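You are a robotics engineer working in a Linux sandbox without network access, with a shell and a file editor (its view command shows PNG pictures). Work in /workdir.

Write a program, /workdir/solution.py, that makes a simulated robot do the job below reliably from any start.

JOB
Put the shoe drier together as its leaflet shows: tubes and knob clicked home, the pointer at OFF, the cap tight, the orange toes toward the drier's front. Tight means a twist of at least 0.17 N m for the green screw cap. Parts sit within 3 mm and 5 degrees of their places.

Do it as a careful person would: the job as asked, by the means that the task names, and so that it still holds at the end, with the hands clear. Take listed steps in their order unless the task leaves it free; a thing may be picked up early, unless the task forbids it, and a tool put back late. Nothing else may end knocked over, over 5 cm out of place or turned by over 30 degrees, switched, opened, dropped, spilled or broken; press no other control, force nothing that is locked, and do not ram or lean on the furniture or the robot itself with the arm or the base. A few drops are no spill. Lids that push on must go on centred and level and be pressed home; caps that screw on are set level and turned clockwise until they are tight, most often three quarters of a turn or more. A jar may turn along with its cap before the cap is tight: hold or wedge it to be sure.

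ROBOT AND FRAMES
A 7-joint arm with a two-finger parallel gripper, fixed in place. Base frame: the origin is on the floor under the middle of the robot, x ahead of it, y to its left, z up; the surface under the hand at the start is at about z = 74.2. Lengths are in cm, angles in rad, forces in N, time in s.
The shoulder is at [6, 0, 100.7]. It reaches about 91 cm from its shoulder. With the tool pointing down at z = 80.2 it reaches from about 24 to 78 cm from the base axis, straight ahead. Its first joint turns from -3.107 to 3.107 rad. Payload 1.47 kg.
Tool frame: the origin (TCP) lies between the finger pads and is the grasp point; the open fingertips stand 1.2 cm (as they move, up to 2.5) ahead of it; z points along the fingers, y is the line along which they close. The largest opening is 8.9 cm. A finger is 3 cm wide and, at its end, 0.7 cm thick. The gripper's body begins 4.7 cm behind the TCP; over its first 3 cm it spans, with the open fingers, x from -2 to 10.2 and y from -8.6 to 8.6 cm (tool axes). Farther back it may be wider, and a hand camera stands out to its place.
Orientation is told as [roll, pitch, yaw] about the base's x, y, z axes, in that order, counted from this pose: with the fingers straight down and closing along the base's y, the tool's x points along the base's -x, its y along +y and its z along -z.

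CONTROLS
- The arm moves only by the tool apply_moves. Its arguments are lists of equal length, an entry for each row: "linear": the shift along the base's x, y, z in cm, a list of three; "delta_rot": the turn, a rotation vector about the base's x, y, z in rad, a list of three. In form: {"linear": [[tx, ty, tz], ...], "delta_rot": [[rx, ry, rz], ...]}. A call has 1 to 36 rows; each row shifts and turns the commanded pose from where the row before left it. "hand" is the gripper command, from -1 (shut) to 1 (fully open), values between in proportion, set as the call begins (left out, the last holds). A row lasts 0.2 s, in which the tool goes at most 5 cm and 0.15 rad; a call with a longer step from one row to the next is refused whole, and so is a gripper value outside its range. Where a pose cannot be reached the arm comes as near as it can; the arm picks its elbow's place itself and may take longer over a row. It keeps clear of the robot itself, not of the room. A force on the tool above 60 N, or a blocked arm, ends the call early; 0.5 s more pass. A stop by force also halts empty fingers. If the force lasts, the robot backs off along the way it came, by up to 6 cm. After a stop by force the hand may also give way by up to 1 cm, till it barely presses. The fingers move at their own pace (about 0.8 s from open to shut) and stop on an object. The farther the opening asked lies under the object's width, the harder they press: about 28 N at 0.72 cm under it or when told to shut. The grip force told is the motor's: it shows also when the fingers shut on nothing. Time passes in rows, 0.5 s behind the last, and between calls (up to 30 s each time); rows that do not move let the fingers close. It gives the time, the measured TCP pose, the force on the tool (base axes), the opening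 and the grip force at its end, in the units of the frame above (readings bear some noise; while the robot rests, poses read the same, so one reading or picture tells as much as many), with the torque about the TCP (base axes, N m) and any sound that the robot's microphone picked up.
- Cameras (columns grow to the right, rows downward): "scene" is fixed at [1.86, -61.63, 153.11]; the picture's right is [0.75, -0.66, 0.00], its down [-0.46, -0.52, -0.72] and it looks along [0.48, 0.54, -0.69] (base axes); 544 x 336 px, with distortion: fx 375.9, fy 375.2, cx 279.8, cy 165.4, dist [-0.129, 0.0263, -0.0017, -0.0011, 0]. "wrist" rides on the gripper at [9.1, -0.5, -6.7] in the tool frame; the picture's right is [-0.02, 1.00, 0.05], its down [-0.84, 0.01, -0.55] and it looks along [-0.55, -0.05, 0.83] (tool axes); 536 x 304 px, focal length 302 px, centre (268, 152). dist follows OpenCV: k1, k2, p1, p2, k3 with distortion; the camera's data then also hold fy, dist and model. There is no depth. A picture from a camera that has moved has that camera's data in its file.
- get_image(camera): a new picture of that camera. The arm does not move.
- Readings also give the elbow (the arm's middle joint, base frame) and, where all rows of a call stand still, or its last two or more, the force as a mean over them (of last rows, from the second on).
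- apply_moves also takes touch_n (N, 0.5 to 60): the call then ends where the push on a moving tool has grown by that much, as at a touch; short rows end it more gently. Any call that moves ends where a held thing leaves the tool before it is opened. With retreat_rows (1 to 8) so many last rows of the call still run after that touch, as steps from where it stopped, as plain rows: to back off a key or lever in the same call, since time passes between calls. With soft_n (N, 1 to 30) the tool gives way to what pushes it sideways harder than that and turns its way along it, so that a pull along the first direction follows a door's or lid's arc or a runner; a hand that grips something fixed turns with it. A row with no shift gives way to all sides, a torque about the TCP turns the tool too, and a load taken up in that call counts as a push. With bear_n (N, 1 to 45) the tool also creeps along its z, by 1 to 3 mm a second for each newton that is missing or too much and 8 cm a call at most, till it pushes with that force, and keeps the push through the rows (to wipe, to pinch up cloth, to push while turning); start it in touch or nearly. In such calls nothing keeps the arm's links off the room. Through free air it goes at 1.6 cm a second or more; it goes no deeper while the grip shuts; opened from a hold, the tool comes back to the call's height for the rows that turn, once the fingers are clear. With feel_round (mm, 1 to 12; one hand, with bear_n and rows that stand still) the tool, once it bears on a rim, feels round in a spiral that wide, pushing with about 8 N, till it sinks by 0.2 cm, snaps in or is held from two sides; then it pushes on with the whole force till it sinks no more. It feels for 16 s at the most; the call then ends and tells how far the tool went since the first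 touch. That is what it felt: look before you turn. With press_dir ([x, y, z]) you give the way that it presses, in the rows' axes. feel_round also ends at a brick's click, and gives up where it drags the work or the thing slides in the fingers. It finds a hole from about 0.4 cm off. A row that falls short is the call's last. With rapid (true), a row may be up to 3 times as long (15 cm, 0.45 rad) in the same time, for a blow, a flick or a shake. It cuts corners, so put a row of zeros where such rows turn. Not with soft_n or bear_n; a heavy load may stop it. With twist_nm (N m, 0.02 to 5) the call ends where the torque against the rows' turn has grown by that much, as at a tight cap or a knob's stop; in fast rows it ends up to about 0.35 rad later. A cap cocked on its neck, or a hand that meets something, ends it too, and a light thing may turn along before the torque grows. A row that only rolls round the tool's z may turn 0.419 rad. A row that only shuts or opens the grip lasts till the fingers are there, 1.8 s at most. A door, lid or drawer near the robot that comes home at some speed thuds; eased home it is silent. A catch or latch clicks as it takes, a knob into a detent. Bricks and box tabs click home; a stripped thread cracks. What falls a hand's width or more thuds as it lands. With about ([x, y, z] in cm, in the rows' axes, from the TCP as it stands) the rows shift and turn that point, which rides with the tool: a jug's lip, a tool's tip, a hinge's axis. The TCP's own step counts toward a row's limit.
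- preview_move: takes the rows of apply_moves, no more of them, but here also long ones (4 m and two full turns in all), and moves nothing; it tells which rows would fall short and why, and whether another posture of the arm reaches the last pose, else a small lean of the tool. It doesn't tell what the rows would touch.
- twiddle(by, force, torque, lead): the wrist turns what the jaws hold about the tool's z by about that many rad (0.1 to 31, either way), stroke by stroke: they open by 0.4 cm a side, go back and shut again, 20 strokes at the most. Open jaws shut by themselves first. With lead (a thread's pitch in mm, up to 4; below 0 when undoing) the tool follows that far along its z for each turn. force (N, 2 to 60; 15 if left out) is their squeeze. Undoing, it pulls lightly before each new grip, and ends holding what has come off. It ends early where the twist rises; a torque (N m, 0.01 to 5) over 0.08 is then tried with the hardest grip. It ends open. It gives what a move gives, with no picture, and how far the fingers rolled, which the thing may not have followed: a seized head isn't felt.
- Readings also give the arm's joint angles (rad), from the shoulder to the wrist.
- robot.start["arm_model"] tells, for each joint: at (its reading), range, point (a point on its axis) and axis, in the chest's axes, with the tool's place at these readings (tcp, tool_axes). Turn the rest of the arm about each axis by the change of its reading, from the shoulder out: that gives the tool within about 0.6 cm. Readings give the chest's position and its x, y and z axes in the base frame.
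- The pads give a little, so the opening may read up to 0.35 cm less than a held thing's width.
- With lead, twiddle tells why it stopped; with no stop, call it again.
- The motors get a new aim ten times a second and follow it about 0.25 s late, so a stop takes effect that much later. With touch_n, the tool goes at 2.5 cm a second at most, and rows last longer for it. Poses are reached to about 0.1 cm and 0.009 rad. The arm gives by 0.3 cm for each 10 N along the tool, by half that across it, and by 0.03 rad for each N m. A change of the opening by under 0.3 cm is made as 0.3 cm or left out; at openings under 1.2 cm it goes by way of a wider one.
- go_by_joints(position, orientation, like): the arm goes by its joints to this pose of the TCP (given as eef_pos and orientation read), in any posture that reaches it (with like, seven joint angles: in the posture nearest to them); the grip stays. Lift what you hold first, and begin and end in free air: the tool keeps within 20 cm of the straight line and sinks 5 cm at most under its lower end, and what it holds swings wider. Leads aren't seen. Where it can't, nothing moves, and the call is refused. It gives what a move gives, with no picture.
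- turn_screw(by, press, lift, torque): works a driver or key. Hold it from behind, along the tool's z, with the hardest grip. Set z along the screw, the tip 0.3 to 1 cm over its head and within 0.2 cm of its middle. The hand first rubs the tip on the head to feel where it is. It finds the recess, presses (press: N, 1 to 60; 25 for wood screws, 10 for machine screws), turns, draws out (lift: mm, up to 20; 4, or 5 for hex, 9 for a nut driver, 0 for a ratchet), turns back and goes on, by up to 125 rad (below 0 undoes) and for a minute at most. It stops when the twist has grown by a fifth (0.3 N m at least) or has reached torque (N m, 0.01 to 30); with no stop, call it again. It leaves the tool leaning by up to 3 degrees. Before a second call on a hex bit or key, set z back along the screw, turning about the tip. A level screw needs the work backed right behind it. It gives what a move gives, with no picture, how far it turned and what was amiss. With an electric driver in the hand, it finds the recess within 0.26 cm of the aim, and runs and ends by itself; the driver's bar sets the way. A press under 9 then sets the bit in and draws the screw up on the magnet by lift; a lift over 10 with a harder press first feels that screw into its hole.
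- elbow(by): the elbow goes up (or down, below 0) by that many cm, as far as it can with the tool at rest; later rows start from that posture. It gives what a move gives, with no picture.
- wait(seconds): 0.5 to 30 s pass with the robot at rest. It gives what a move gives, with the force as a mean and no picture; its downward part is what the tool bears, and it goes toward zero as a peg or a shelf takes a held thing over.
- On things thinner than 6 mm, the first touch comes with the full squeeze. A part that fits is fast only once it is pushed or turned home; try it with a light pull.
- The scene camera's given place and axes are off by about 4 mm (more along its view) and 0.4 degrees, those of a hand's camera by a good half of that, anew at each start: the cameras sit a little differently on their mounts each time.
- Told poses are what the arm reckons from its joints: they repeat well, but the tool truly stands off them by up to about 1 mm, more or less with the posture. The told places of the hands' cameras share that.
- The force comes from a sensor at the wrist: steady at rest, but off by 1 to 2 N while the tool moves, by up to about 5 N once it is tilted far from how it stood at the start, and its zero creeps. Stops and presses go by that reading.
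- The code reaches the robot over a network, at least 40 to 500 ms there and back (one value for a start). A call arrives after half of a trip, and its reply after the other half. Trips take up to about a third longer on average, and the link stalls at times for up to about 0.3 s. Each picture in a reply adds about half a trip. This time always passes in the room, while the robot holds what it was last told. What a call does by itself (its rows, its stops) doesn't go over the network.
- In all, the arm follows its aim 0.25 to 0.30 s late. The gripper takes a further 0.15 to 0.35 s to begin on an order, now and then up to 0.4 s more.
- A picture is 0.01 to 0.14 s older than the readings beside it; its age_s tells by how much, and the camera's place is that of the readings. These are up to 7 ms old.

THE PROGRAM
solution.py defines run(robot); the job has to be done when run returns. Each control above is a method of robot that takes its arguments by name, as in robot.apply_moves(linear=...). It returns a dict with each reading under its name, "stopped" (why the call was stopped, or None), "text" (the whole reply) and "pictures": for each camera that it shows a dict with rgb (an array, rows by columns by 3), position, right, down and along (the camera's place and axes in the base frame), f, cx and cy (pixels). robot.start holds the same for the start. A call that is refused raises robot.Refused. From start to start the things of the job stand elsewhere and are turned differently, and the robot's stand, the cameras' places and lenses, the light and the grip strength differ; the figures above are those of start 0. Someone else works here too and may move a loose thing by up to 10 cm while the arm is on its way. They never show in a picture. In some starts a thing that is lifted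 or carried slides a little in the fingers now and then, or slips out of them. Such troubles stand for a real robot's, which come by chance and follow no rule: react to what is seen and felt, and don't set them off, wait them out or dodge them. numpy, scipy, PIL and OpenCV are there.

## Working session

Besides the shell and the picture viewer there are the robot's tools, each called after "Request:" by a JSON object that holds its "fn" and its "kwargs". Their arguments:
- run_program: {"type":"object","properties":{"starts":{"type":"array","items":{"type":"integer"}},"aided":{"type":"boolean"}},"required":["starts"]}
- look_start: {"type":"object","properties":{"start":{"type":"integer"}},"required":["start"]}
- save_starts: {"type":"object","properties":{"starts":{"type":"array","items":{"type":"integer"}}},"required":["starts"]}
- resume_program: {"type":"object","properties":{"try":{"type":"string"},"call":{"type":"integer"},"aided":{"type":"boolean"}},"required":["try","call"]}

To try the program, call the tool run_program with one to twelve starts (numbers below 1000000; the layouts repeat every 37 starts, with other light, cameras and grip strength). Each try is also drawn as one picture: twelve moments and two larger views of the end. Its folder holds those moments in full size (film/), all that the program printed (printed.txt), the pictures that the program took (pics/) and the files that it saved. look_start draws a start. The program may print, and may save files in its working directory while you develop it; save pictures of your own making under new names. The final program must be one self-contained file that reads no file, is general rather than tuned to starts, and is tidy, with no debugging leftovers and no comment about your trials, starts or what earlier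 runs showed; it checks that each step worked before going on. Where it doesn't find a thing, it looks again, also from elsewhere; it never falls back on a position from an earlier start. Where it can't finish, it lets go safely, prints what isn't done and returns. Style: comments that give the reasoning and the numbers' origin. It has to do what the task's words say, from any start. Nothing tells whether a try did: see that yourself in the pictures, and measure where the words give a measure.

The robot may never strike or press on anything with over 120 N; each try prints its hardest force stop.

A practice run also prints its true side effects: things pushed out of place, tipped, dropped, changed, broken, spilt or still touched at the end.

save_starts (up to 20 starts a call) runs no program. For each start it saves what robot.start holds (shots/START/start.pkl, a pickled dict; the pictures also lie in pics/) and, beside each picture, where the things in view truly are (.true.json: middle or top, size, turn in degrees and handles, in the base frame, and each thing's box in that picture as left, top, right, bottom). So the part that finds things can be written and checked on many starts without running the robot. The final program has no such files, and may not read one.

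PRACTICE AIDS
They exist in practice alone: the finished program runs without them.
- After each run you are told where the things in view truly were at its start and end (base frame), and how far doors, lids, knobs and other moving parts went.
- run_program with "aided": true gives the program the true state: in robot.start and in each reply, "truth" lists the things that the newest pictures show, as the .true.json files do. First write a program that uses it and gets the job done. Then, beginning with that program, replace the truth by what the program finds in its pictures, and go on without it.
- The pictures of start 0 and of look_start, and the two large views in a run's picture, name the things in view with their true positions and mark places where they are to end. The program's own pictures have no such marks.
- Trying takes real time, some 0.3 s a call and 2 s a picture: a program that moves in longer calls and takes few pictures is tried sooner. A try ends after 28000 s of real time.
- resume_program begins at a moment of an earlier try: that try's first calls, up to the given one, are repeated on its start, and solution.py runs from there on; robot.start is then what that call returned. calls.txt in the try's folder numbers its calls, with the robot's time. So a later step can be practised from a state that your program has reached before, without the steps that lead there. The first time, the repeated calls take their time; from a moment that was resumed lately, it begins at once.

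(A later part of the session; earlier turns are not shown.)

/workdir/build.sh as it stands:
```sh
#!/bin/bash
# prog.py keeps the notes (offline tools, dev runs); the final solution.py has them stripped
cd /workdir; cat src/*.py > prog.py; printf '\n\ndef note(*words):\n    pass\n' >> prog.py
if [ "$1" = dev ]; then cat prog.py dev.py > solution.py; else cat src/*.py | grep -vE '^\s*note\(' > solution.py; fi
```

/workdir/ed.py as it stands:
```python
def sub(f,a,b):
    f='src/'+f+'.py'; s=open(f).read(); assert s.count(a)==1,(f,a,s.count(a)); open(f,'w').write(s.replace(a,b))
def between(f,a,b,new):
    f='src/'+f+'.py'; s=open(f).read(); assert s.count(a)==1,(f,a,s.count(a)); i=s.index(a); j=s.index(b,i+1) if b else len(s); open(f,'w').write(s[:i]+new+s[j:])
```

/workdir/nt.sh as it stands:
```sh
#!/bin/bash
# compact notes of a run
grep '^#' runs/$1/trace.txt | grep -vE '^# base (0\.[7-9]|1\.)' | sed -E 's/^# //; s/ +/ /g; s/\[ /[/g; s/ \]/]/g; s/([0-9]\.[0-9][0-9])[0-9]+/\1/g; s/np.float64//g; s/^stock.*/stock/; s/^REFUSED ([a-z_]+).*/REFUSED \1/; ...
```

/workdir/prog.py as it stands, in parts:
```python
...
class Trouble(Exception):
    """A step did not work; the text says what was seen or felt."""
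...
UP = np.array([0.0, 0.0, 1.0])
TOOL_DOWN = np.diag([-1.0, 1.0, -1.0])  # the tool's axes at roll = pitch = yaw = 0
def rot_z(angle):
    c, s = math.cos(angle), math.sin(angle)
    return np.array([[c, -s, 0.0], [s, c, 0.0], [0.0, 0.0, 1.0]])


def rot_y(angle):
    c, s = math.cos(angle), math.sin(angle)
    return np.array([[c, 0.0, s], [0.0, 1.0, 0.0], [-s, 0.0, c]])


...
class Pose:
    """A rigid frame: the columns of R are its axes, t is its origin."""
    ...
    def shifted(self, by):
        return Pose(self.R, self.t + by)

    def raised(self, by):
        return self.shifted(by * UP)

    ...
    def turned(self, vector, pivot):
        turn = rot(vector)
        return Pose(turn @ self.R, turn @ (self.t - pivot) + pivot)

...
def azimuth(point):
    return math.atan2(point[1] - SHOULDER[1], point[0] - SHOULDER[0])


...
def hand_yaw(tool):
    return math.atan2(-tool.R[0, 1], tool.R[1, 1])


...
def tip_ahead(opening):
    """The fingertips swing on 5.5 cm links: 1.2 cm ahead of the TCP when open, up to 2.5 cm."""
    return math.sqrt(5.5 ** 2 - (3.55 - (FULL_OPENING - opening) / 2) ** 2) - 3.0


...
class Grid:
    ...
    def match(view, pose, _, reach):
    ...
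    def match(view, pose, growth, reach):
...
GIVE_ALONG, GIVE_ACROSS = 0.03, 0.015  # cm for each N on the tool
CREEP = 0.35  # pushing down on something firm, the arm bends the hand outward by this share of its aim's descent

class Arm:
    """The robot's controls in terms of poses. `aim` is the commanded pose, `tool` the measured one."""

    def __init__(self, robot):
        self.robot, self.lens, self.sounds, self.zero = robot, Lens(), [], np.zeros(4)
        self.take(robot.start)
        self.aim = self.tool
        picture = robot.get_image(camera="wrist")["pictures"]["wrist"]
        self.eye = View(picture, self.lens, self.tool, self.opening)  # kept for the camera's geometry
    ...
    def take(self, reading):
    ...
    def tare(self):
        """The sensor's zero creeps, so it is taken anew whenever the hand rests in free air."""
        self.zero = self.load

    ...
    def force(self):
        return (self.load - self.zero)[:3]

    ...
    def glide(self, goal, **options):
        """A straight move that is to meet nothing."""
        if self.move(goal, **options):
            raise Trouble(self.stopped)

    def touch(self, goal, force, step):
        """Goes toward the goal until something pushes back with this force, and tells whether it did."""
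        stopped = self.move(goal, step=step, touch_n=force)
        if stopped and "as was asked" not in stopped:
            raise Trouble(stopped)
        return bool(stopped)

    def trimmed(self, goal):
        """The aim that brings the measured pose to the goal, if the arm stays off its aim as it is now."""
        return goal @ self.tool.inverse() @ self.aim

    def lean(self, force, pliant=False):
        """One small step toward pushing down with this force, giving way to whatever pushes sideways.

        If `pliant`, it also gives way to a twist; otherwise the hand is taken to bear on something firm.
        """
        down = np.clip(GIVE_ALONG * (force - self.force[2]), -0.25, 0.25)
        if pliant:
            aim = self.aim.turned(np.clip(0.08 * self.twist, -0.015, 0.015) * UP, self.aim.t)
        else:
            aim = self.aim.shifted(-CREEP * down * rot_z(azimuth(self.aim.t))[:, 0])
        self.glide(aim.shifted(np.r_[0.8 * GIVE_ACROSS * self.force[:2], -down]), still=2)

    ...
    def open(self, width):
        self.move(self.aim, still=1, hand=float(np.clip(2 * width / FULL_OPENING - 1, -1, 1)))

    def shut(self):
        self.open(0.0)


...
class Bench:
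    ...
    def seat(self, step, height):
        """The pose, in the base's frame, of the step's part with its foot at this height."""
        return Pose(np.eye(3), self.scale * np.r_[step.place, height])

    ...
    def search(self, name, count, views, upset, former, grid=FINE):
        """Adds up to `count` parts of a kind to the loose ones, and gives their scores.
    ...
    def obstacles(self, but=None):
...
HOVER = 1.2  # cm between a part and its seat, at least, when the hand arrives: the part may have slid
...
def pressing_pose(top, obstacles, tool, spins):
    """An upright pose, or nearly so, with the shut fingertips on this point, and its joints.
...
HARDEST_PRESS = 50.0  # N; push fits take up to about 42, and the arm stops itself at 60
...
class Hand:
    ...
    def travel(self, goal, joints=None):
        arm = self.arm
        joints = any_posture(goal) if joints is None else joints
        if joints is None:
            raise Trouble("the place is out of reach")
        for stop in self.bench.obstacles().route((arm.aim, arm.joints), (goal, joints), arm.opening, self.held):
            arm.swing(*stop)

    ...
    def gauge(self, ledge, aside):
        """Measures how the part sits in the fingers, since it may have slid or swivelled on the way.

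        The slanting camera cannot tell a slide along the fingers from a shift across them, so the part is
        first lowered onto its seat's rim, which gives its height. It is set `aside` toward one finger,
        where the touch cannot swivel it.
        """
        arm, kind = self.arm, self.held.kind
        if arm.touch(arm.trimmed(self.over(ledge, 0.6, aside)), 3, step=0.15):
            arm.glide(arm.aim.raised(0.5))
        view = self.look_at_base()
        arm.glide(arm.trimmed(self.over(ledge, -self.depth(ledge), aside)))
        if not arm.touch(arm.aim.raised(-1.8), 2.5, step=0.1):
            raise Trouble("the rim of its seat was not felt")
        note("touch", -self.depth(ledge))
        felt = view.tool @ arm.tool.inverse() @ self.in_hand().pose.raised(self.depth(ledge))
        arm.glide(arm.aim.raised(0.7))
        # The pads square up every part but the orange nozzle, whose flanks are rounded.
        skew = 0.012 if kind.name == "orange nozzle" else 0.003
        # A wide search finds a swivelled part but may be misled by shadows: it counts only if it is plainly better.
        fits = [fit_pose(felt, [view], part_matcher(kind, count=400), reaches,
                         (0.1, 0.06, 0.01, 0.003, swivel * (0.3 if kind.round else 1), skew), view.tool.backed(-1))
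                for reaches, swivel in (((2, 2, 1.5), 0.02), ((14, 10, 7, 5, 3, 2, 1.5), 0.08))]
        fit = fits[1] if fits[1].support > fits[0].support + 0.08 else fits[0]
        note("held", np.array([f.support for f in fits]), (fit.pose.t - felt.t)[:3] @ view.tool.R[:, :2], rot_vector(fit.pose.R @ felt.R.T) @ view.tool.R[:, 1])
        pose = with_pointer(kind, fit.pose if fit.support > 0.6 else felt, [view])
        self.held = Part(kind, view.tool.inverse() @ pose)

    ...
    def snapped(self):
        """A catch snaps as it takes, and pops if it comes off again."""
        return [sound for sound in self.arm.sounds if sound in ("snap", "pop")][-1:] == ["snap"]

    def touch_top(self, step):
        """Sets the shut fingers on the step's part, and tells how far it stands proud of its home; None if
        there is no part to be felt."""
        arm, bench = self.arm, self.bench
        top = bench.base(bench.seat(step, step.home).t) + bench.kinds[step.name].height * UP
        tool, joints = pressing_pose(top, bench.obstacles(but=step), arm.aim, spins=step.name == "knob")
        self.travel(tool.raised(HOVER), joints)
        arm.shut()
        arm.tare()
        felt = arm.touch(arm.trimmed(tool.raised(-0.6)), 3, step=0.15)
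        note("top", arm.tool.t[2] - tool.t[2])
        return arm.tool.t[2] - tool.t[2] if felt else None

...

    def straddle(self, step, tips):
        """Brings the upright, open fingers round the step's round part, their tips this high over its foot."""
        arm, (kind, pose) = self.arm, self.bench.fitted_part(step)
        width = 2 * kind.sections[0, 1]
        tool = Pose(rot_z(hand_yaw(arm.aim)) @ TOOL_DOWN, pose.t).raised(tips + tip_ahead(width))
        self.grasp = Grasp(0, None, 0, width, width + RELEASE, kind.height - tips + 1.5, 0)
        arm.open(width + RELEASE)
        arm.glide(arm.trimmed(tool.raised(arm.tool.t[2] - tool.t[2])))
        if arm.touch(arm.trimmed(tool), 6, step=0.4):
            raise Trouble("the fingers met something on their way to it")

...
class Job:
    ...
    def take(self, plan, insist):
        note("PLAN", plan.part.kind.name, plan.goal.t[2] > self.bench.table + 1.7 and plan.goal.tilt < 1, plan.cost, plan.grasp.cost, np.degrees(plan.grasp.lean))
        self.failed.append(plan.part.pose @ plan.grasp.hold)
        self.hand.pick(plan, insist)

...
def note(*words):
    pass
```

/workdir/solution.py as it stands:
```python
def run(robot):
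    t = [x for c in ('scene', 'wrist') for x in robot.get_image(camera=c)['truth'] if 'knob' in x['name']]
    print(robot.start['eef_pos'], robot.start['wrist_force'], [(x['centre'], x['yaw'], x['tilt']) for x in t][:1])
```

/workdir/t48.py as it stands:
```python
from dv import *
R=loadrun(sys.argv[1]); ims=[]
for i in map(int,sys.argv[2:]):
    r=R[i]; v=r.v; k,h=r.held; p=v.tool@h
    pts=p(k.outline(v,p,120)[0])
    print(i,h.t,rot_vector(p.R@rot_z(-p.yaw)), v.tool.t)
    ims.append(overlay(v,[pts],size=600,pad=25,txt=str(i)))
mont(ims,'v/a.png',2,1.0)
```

Request:
{"fn": "resume_program", "kwargs": {"try": "022_start136", "call": 122, "aided": true}}

```text
start 136: the program ran to its end; ended at 206 s after 2 calls; force stops 0; side effects: dry knob is still touched; picture: runs/025_start136/film.png
truly, at the start (base frame, cm): shoe drier base middle [45.3, 40.4, 77.5], turned 151.0 degrees; orange shoe nozzle middle [19.3, 66.2, 79.1], turned -70.0 degrees; blue glove nozzle middle [22.8, 41.5, 77.9], turned 134.0 degrees; orange shoe nozzle middle [26.1, 28.3, 78.2], turned -180.0 degrees; blue glove nozzle middle [30.7, 17.2, 77.9], turned -62.0 degrees; air filter middle [47.5, 18.1, 77.8], turned 106.0 degrees; cedar scent block middle [2.6, 51.1, 75.6], turned -15.0 degrees; long air tube middle [29.2, 69.8, 82.0], turned 110.0 degrees; short air tube middle [32.8, 59.8, 79.3], turned 110.0 degrees; long air tube middle [68.5, 13.1, 82.0], turned -74.0 degrees; short air tube middle [65.6, 23.4, 79.3], turned -74.0 degrees; green screw cap middle [12.5, 54.2, 77.3], turned 3.0 degrees; black timer knob middle [49.6, 6.0, 76.8], turned 125.0 degrees; air freshener can middle [-6.4, 69.4, 84.5], turned -85.0 degrees; packing insert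 middle [21.8, 61.5, 74.8], turned -70.0 degrees
truly, at the end (base frame, cm): shoe drier base middle [45.3, 40.4, 77.5], turned 151.0 degrees; orange shoe nozzle middle [19.3, 66.2, 79.1], turned -70.0 degrees; blue glove nozzle middle [22.8, 41.5, 77.9], turned 134.0 degrees; orange shoe nozzle middle [26.1, 28.3, 78.2], turned -180.0 degrees; blue glove nozzle middle [30.7, 17.2, 77.9], turned -62.0 degrees; air filter middle [43.2, 36.7, 79.1], turned -29.0 degrees; cedar scent block middle [49.6, 41.9, 80.5], turned -88.0 degrees; long air tube middle [29.2, 69.8, 82.0], turned 110.0 degrees; short air tube middle [32.8, 59.8, 79.3], turned 110.0 degrees; long air tube middle [68.5, 13.1, 82.0], turned -74.0 degrees; short air tube middle [65.6, 23.4, 79.3], turned -74.0 degrees; green screw cap middle [12.5, 54.2, 77.3], turned 3.0 degrees; black timer knob middle [44.2, 44.9, 81.2], turned 136.0 degrees; shoe drier leaflet middle [66.5, 62.5, 87.0], turned -49.0 degrees; packing insert middle [21.8, 61.5, 74.8], turned -70.0 degrees; packing insert middle [57.6, 15.5, 74.8], turned -74.0 degrees
[44.29, 44.7, 84.48] [-0.3, -1.2, 4.2] [([44.2, 44.9, 81.2], 142.0, 1)]
```

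Request:
{"fn": "resume_program", "kwargs": {"try": "022_start136", "call": 125, "aided": true}}

```text
start 136: the program ran to its end; ended at 210 s after 2 calls; force stops 0; side effects: dry knob is still touched; picture: runs/026_start136/film.png
truly, at the start (base frame, cm): shoe drier base middle [45.3, 40.4, 77.5], turned 151.0 degrees; orange shoe nozzle middle [19.3, 66.2, 79.1], turned -70.0 degrees; blue glove nozzle middle [22.8, 41.5, 77.9], turned 134.0 degrees; orange shoe nozzle middle [26.1, 28.3, 78.2], turned -180.0 degrees; blue glove nozzle middle [30.7, 17.2, 77.9], turned -62.0 degrees; air filter middle [47.5, 18.1, 77.8], turned 106.0 degrees; cedar scent block middle [2.6, 51.1, 75.6], turned -15.0 degrees; long air tube middle [29.2, 69.8, 82.0], turned 110.0 degrees; short air tube middle [32.8, 59.8, 79.3], turned 110.0 degrees; long air tube middle [68.5, 13.1, 82.0], turned -74.0 degrees; short air tube middle [65.6, 23.4, 79.3], turned -74.0 degrees; green screw cap middle [12.5, 54.2, 77.3], turned 3.0 degrees; black timer knob middle [49.6, 6.0, 76.8], turned 125.0 degrees; air freshener can middle [-6.4, 69.4, 84.5], turned -85.0 degrees; packing insert middle [21.8, 61.5, 74.8], turned -70.0 degrees
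truly, at the end (base frame, cm): shoe drier base middle [45.3, 40.4, 77.5], turned 151.0 degrees; orange shoe nozzle middle [19.3, 66.2, 79.1], turned -70.0 degrees; blue glove nozzle middle [22.8, 41.5, 77.9], turned 134.0 degrees; orange shoe nozzle middle [26.1, 28.3, 78.2], turned -180.0 degrees; blue glove nozzle middle [30.7, 17.2, 77.9], turned -62.0 degrees; air filter middle [43.2, 36.7, 79.1], turned -29.0 degrees; cedar scent block middle [49.6, 41.9, 80.5], turned -88.0 degrees; long air tube middle [29.2, 69.8, 82.0], turned 110.0 degrees; short air tube middle [32.8, 59.8, 79.3], turned 110.0 degrees; long air tube middle [68.5, 13.1, 82.0], turned -74.0 degrees; short air tube middle [65.6, 23.4, 79.3], turned -74.0 degrees; green screw cap middle [12.5, 54.2, 77.3], turned 3.0 degrees; black timer knob middle [44.2, 44.9, 81.2], turned 137.0 degrees; shoe drier leaflet middle [66.5, 62.5, 87.0], turned -49.0 degrees; packing insert middle [21.8, 61.5, 74.8], turned -70.0 degrees; packing insert middle [57.6, 15.5, 74.8], turned -74.0 degrees
[44.33, 44.74, 84.49] [-0.1, -1.1, 14.1] [([44.2, 44.9, 81.2], 137.0, 1)]
```

```bash
cd /workdir && cat > x4.py <<'E'


def run(robot):
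    np.set_printoptions(precision=2, suppress=True, linewidth=200)
    arm = Arm(robot); arm.tare(); rng = np.random.default_rng(1)
    def yaw():
        return [x for x in robot.get_image(camera='scene')['truth'] if 'knob' in x['name']][0]['yaw']
    home = Pose(rot_z(hand_yaw(arm.aim)) @ TOOL_DOWN, [44.3, 44.78, 84.52]); top = home.t - tip_ahead(0) * UP
    out = rot_z(azimuth(top))[:, 0]; last = yaw()
    for variant in ('old', 'corner', 'stab'):
        res = []
        for i in range(20):
            p = home
            if variant == 'corner':
                R = home.R @ rot_y(0.15); c = min((R @ [s * 1.3, 0, tip_ahead(0)] for s in (1, -1)), key=lambda c: c[2]); p = Pose(R, top - c)
            p = p.shifted(np.r_[rng.normal(0, .08, 2), 0])
            arm.glide(p.raised(0.8), still=2); arm.glide(arm.trimmed(p.raised(0.5)), still=2); up = arm.aim
            if variant == 'stab':
                d = (-UP - CREEP * out) * 0.4
                arm.take(robot.apply_moves(linear=[[0, 0, -.4]] + [d.tolist()] * 3 + [[0, 0, 0]] + [(-d * 3).tolist(), [0, 0, .4]], delta_rot=[[0, 0, 0]] * 7))
            else:
                arm.touch(arm.aim.raised(-1.2), 3, step=0.15); arm.lean(50); robot.wait(seconds=1); arm.lean(50); arm.lean(50)
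                arm.glide(up, step=.5)
            y = yaw(); res.append(int(y - last)); last = y
        print(variant, res, arm.sounds)
E
cat prog.py x4.py > solution.py; python3 - <<'E'
import glob,re,numpy as np
rows=[]
for f in glob.glob('runs/01[89]_*/trace.txt')+glob.glob('runs/022_*/trace.txt'):
    L=open(f).read().split('\n')
    for i,l in enumerate(L):
        if l.startswith('# top'):
            F=[]
            for m in L[i+1:]:
                if m.startswith('#'): break
                g=re.search(r'p=(\[.*?\]).*mF=(\[.*?\])',m)
                if g: p=eval(g.group(1)); F.append(eval(g.group(2))[2])
            if m.startswith('# pressed') and len(F)>3: rows.append((np.hypot(p[0]-6,p[1]),(F[-2]-F[0])/(len(F)-2)/.25,max(F)))
r=np.array(rows); print(len(r),np.percentile(r[:,1],[0,10,50,90,100]),np.percentile(r[:,2],[0,10,50,90,100]),np.polyfit(r[:,0],r[:,1],1),r[:,0].min())
E
```

```text
164 [ 9.5        11.04266667 13.134      15.558      17.3       ] [10.3   13.625 19.825 25.387 38.15 ] [-0.21551661 24.55868013] 36.77984774302362
```

Request:
{"fn": "resume_program", "kwargs": {"try": "022_start136", "call": 120, "aided": true}}

```text
start 136: the program ran to its end; ended at 776 s after 442 calls; force stops 0; side effects: the hand isn't clear of dry knob; picture: runs/027_start136/film.png
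truly, at the start (base frame, cm): shoe drier base middle [45.3, 40.4, 77.5], turned 151.0 degrees; orange shoe nozzle middle [19.3, 66.2, 79.1], turned -70.0 degrees; blue glove nozzle middle [22.8, 41.5, 77.9], turned 134.0 degrees; orange shoe nozzle middle [26.1, 28.3, 78.2], turned -180.0 degrees; blue glove nozzle middle [30.7, 17.2, 77.9], turned -62.0 degrees; air filter middle [47.5, 18.1, 77.8], turned 106.0 degrees; cedar scent block middle [2.6, 51.1, 75.6], turned -15.0 degrees; long air tube middle [29.2, 69.8, 82.0], turned 110.0 degrees; short air tube middle [32.8, 59.8, 79.3], turned 110.0 degrees; long air tube middle [68.5, 13.1, 82.0], turned -74.0 degrees; short air tube middle [65.6, 23.4, 79.3], turned -74.0 degrees; green screw cap middle [12.5, 54.2, 77.3], turned 3.0 degrees; black timer knob middle [49.6, 6.0, 76.8], turned 125.0 degrees; air freshener can middle [-6.4, 69.4, 84.5], turned -85.0 degrees; packing insert middle [21.8, 61.5, 74.8], turned -70.0 degrees
truly, at the end (base frame, cm): shoe drier base middle [45.3, 40.4, 77.5], turned 151.0 degrees; orange shoe nozzle middle [19.3, 66.2, 79.1], turned -70.0 degrees; blue glove nozzle middle [22.8, 41.5, 77.9], turned 134.0 degrees; orange shoe nozzle middle [26.1, 28.3, 78.2], turned -180.0 degrees; blue glove nozzle middle [30.7, 17.2, 77.9], turned -62.0 degrees; air filter middle [43.2, 36.7, 79.1], turned -28.0 degrees; cedar scent block middle [49.6, 41.9, 80.5], turned -88.0 degrees; long air tube middle [29.2, 69.8, 82.0], turned 110.0 degrees; short air tube middle [32.8, 59.8, 79.3], turned 110.0 degrees; long air tube middle [68.5, 13.1, 82.0], turned -74.0 degrees; short air tube middle [65.6, 23.4, 79.3], turned -74.0 degrees; green screw cap middle [12.5, 54.2,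 77.3], turned 3.0 degrees; black timer knob middle [44.2, 44.8, 81.2], turned 150.0 degrees; shoe drier leaflet middle [66.5, 62.5, 87.0], turned -49.0 degrees; packing insert middle [21.8, 61.5, 74.8], turned -70.0 degrees; packing insert middle [57.6, 15.5, 74.8], turned -74.0 degrees
old [-1, 0, 0, 0, 0, 0, 0, 0, 0, 0, 0, -1, 0, 0, 1, -1, 1, 0, -1, 0] []
corner [0, 0, 0, 0, 0, 0, 0, 0, 0, 0, 0, 0, 0, 0, 0, 0, 1, 0, -1, 1] []
stab [0, 0, 0, 0, 0, 0, 0, 0, -1, 0, 0, 0, 0, 0, 0, 0, 0, 0, 0, 0] []
```

```bash
cd /workdir && cat > e_.py <<'E'
from ed import *
between('88_hand','    def touch_top(self','    def straddle(self','''    def poise(self, step):
        """Brings the shut fingers over the step's part. Gives the tool's pose in which they touch it if it is home."""
        arm, bench = self.arm, self.bench
        top = bench.base(bench.seat(step, step.home).t) + bench.kinds[step.name].height * UP
        tool, joints = pressing_pose(top, bench.obstacles(but=step), arm.aim, spins=step.name == "knob")
        self.travel(tool.raised(HOVER), joints)
        arm.shut()
        arm.tare()
        return tool

    def touch_top(self, tool):
        """How far the part under the poised fingers stands proud of its home; -inf if none is felt."""
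        arm = self.arm
        felt = arm.touch(arm.trimmed(tool.raised(-0.6)), 3, step=0.15)
        proud = arm.tool.t[2] - tool.t[2] if felt else -math.inf
        note("top", proud)
        arm.glide(arm.aim.raised(3))
        return proud

    def feels_seated(self, step, height):
        """Whether the step's part is there, and no higher than this."""
        return -0.3 < self.touch_top(self.poise(step)) - self.bias < (height - step.home) * self.bench.scale + 0.27

    def press(self, step):
        """Pushes on the part's top, harder and harder, until it snaps in.

        The first 15 N or so come in one go: under a light push, the loose knob can rattle round on its shaft.
        """
        arm, tool = self.arm, self.poise(step)
        contact = arm.trimmed(tool.raised((step.stop - step.home) * self.bench.scale))
        arm.glide(pushed(contact, -0.5))
        arm.touch(pushed(contact, 1.3), 30, step=0.5)
        for _ in range(20):
            if self.snapped() or not 3 < arm.force[2] < HARDEST_PRESS - 2:
                break
            arm.lean(HARDEST_PRESS)
        note("pressed", arm.force.round(), arm.sounds)
        arm.glide(pushed(contact, -0.5), step=0.5, still=2)
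        proud = self.touch_top(tool)
        if not self.snapped() or abs(proud) > 0.6:
            raise Trouble("it did not click home")
        self.bias = np.clip(proud, -0.25, 0.25)

''')
sub('60_arm','''            aim = self.aim.turned(np.clip(0.08 * self.twist, -0.015, 0.015) * UP, self.aim.t)
        else:
            aim = self.aim.shifted(-CREEP * down * rot_z(azimuth(self.aim.t))[:, 0])
        self.glide(aim.shifted(np.r_[0.8 * GIVE_ACROSS * self.force[:2], -down]), still=2)''','''            aim = self.aim.turned(np.clip(0.08 * self.twist, -0.015, 0.015) * UP, self.aim.t).raised(-down)
        else:
            aim = pushed(self.aim, down)
        self.glide(aim.shifted(np.r_[0.8 * GIVE_ACROSS * self.force[:2], 0.0]), still=2)''')
sub('60_arm','''class Arm:''','''def pushed(aim, depth):
    """The aim that bears down by so much more on something firm, without letting the hand creep."""
    return aim.shifted(-depth * (UP + CREEP * rot_z(azimuth(aim.t))[:, 0]))


class Arm:''')
E
python3 e_.py; ./build.sh dev
grep -n -A16 -m1 '^# PLAN cap' runs/022_start142/trace.txt | grep look; grep -A400 -m1 '^# PLAN cap' runs/022_start142/trace.txt | grep -E 'look|held|PLAN' | tr '\n' ' ' | cut -c1-900
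```

```text
175-  132 look[38]
183-  138 look[39]
186-  140 look[40]
# PLAN cap True 0.071 0.000 0.000   132 look[38]   138 look[39]   140 look[40] # held [0.643 0.839] [-0.007 -0.045] -0.065   145 look[41]   163 look[42]   165 look[43] # held [0.796 0.889] [-0.027 -0.006] -0.029   170 look[44]   187 look[45]   189 look[46] # held [0.758 0.846] [-0.062 -0.025] -0.029   194 look[47]   223 look[48]   225 look[49]   227 look[50]   229 look[51]   231 look[52]   233 look[53]   235 look[54]   237 look[55]   239 look[56]   241 look[57]   243 look[58]   245 look[59]   247 look[60]   249 look[61]   251 look[62]   253 look[63]   255 look[64]   257 look[65]   259 look[66] # PLAN cap True 0.045 0.000 0.000   262 look[67]   269 look[68]   271 look[69] # held [0.648 0.923] [-0.087  0.051] -0.071   276 look[70]   285 look[71] # PLAN short tube True 0.217 0.000 0.000   340 look[72]   348 look[73]   350 look[74] # held [0.974 0.802] [-0.144  0.028] -0.014   355 look[75]  
```

```bash
cd /workdir && python3 t48.py 022_start142 40 41 69 70; for r in runs/01[89]_start* runs/022_start*; do b=$(basename $r); ./nt.sh $b | grep -E '^PLAN cap' | tr '|' '\n' | grep -E '^(sink|held)' | sed -E 's/sink (-?[0-9.]+) .*/\1/; s/held (\[[^]]*\]) \[[^]]*\]/\1/' | head -4 | tr '\n' ' ' ; echo -n "| "; done
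```

```text
40 [-0.049  0.     3.345] [-0.001 -0.002 -0.   ] [26.757 55.059 85.391]
41 [-0.056 -0.045  3.392] [-0.002  0.001 -0.   ] [25.931 54.616 85.384]
69 [-0.029  0.     3.271] [ 0.001 -0.002  0.   ] [25.96  55.658 85.247]
70 [-0.116  0.051  3.221] [ 0.001 -0.006  0.   ] [25.893 54.635 85.069]
[.98 .99] .00 .06 | [.96 .96] -.00 .00 | [1. 1.] .00 .00 | [.97 .97] -.00 -.13 | [.94 .94] -.00 .02 | [.87 .90] -.00 -.00 | [.86 .86] .00 -.04 | [.98 .98] -.00 -.05 | [.83 .93] -.05 -.01 | [.96 .94] -.00 -.06 | [.97 .96] -.00 .04 | [.86 .88] -.00 .03 | [.93 .93] -.00 -.10 | [.87 .89] -.00 .01 | [.97 .85] -.00 -.11 | [.97 .96] -.01 -.34 -.03 | [.94 .96] -.00 .05 | | [.97 .99] -.00 -.36 .03 | [.81 .89] -.05 -.03 | [.99 1.] -.00 .01 | [.94 .94] .00 .09 | [.93 .98] .00 .07 | [.90 .85] .00 -.06 | [.95 .97] -.00 -.09 | [.99 .99] -.00 .01 | [.96 .94] .00 -.33 -.22 -.02 | [.89 .88] -.00 -.02 | [.97 .99] -.00 -.04 | [.94 .96] -.00 -.28 -.09 | [.87 .94] -.00 .06 | [.94 .94] -.00 -.05 | [.95 .97] -.00 .04 | [.64 .83] -.06 -.41 -.40 -.40 | [1. .99] -.00 -.09 | [.92 .93] -.00 -.31 .02 | 
```

View /workdir/v/a.png

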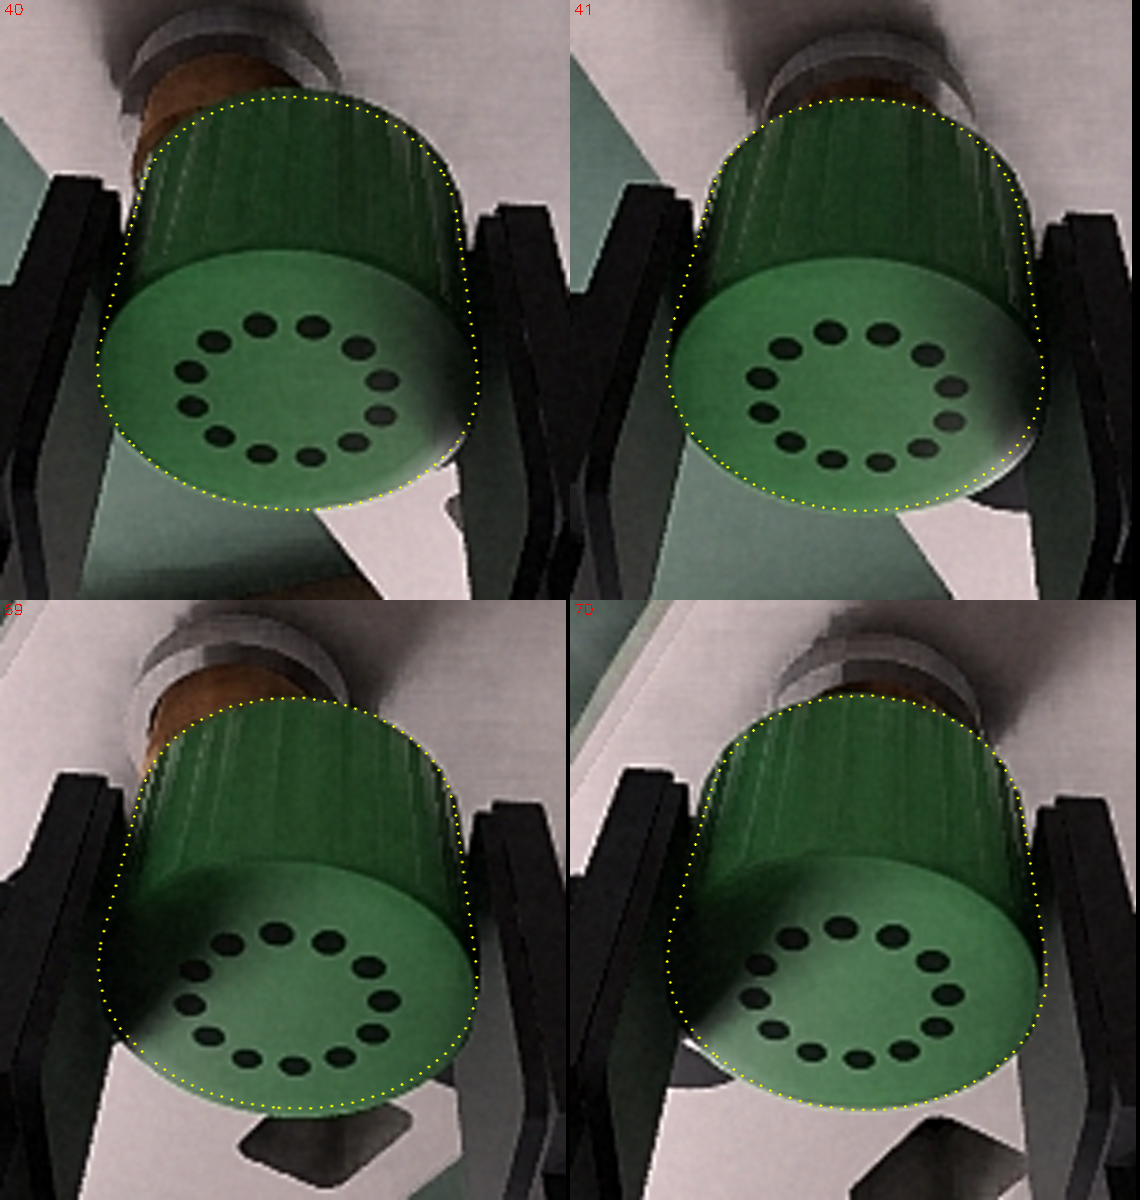

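```bash
cd /workdir && python3 - <<'E'
import glob,re,collections
D=collections.defaultdict(list)
for f in sorted(glob.glob('runs/01[1-9]_*/trace.txt')+glob.glob('runs/022_*/trace.txt')):
    L=[l for l in open(f) if l.startswith('#') and not l.startswith('# base')]
    for i,l in enumerate(L):
        m=re.match(r'# PLAN ([a-z ]+?) [TF0-9]',l)
        if m: cur=m.group(1)
        if l.startswith('# held'):
            try: s=float(l.split()[-1])
            except: continue
            n=0
            while i+1+n<len(L) and L[i+1+n].startswith('# sink'): n+=1
            D[cur].append((round(s,2),n,f[5:-10].replace('_start',':')))
for k,v in D.items(): print(k,len(v),[x for x in v if abs(x[0])>0.04])
E
```

```text
cedar 78 [(-0.06, 1, '011:0'), (-0.05, 1, '011:5'), (-0.06, 1, '012:6'), (-0.05, 1, '014:33'), (-0.05, 1, '018:112'), (-0.05, 1, '018:118'), (-0.05, 1, '019:125'), (-0.05, 1, '019:128'), (-0.05, 1, '019:131'), (-0.05, 2, '022:131')]
filter 83 [(0.07, 14, '011:1'), (-0.08, 1, '011:1'), (0.09, 8, '011:10'), (-0.07, 2, '011:10')]
knob 77 [(-0.05, 1, '011:5')]
cap 93 [(-0.05, 1, '011:6'), (-0.06, 4, '012:11'), (-0.05, 2, '012:15'), (-0.06, 0, '013:18'), (0.12, 0, '013:18'), (0.13, 0, '013:18'), (0.13, 0, '013:18'), (0.12, 0, '013:18'), (-0.05, 1, '018:119'), (-0.05, 1, '019:130'), (-0.07, 5, '022:142'), (-0.07, 2, '022:142')]
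short tube 148 []
long tube 146 []
blue nozzle 144 [(-0.15, 8, '018:122')]
orange nozzle 139 [(-0.06, 1, '011:1'), (-0.07, 1, '011:10'), (-0.05, 1, '011:8'), (-0.06, 2, '011:9'), (-0.07, 3, '012:11'), (-0.05, 1, '012:14'), (-0.08, 4, '012:6'), (0.09, 1, '013:23'), (-0.05, 1, '014:25'), (-0.07, 2, '014:28'), (-0.1, 1, '014:30'), (-0.05, 1, '014:31'), (-0.07, 1, '014:36'), (-0.05, 1, '015:17'), (-0.1, 2, '015:21'), (-0.05, 1, '018:115'), (-0.06, 1, '018:116'), (-0.12, 2, '019:124'), (-0.05, 2, '019:129'), (-0.08, 1, '019:132'), (-0.29, 1, '022:128'), (-0.16, 1, '022:128'), (-0.06, 3, '022:131'), (-0.1, 1, '022:136'), (-0.05, 2, '022:139'), (-0.05, 2, '022:143')]
```

```bash
cd /workdir && cat > e_.py <<'E'
from ed import *
sub('88_hand','''        # A wide search finds a swivelled part but may be misled by shadows: it counts only if it is plainly better.
''','''        # A wide search finds a swivelled part but may be misled by shadows: it counts only if it is plainly better.
        # The round parts are so squat that their outline does not tell a swivel.
''')
sub('88_hand','swivel * (0.3 if kind.round else 1), skew)','skew if kind.round else swivel, skew)')
E
python3 e_.py; ./build.sh dev
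```

```text
(no output)
```

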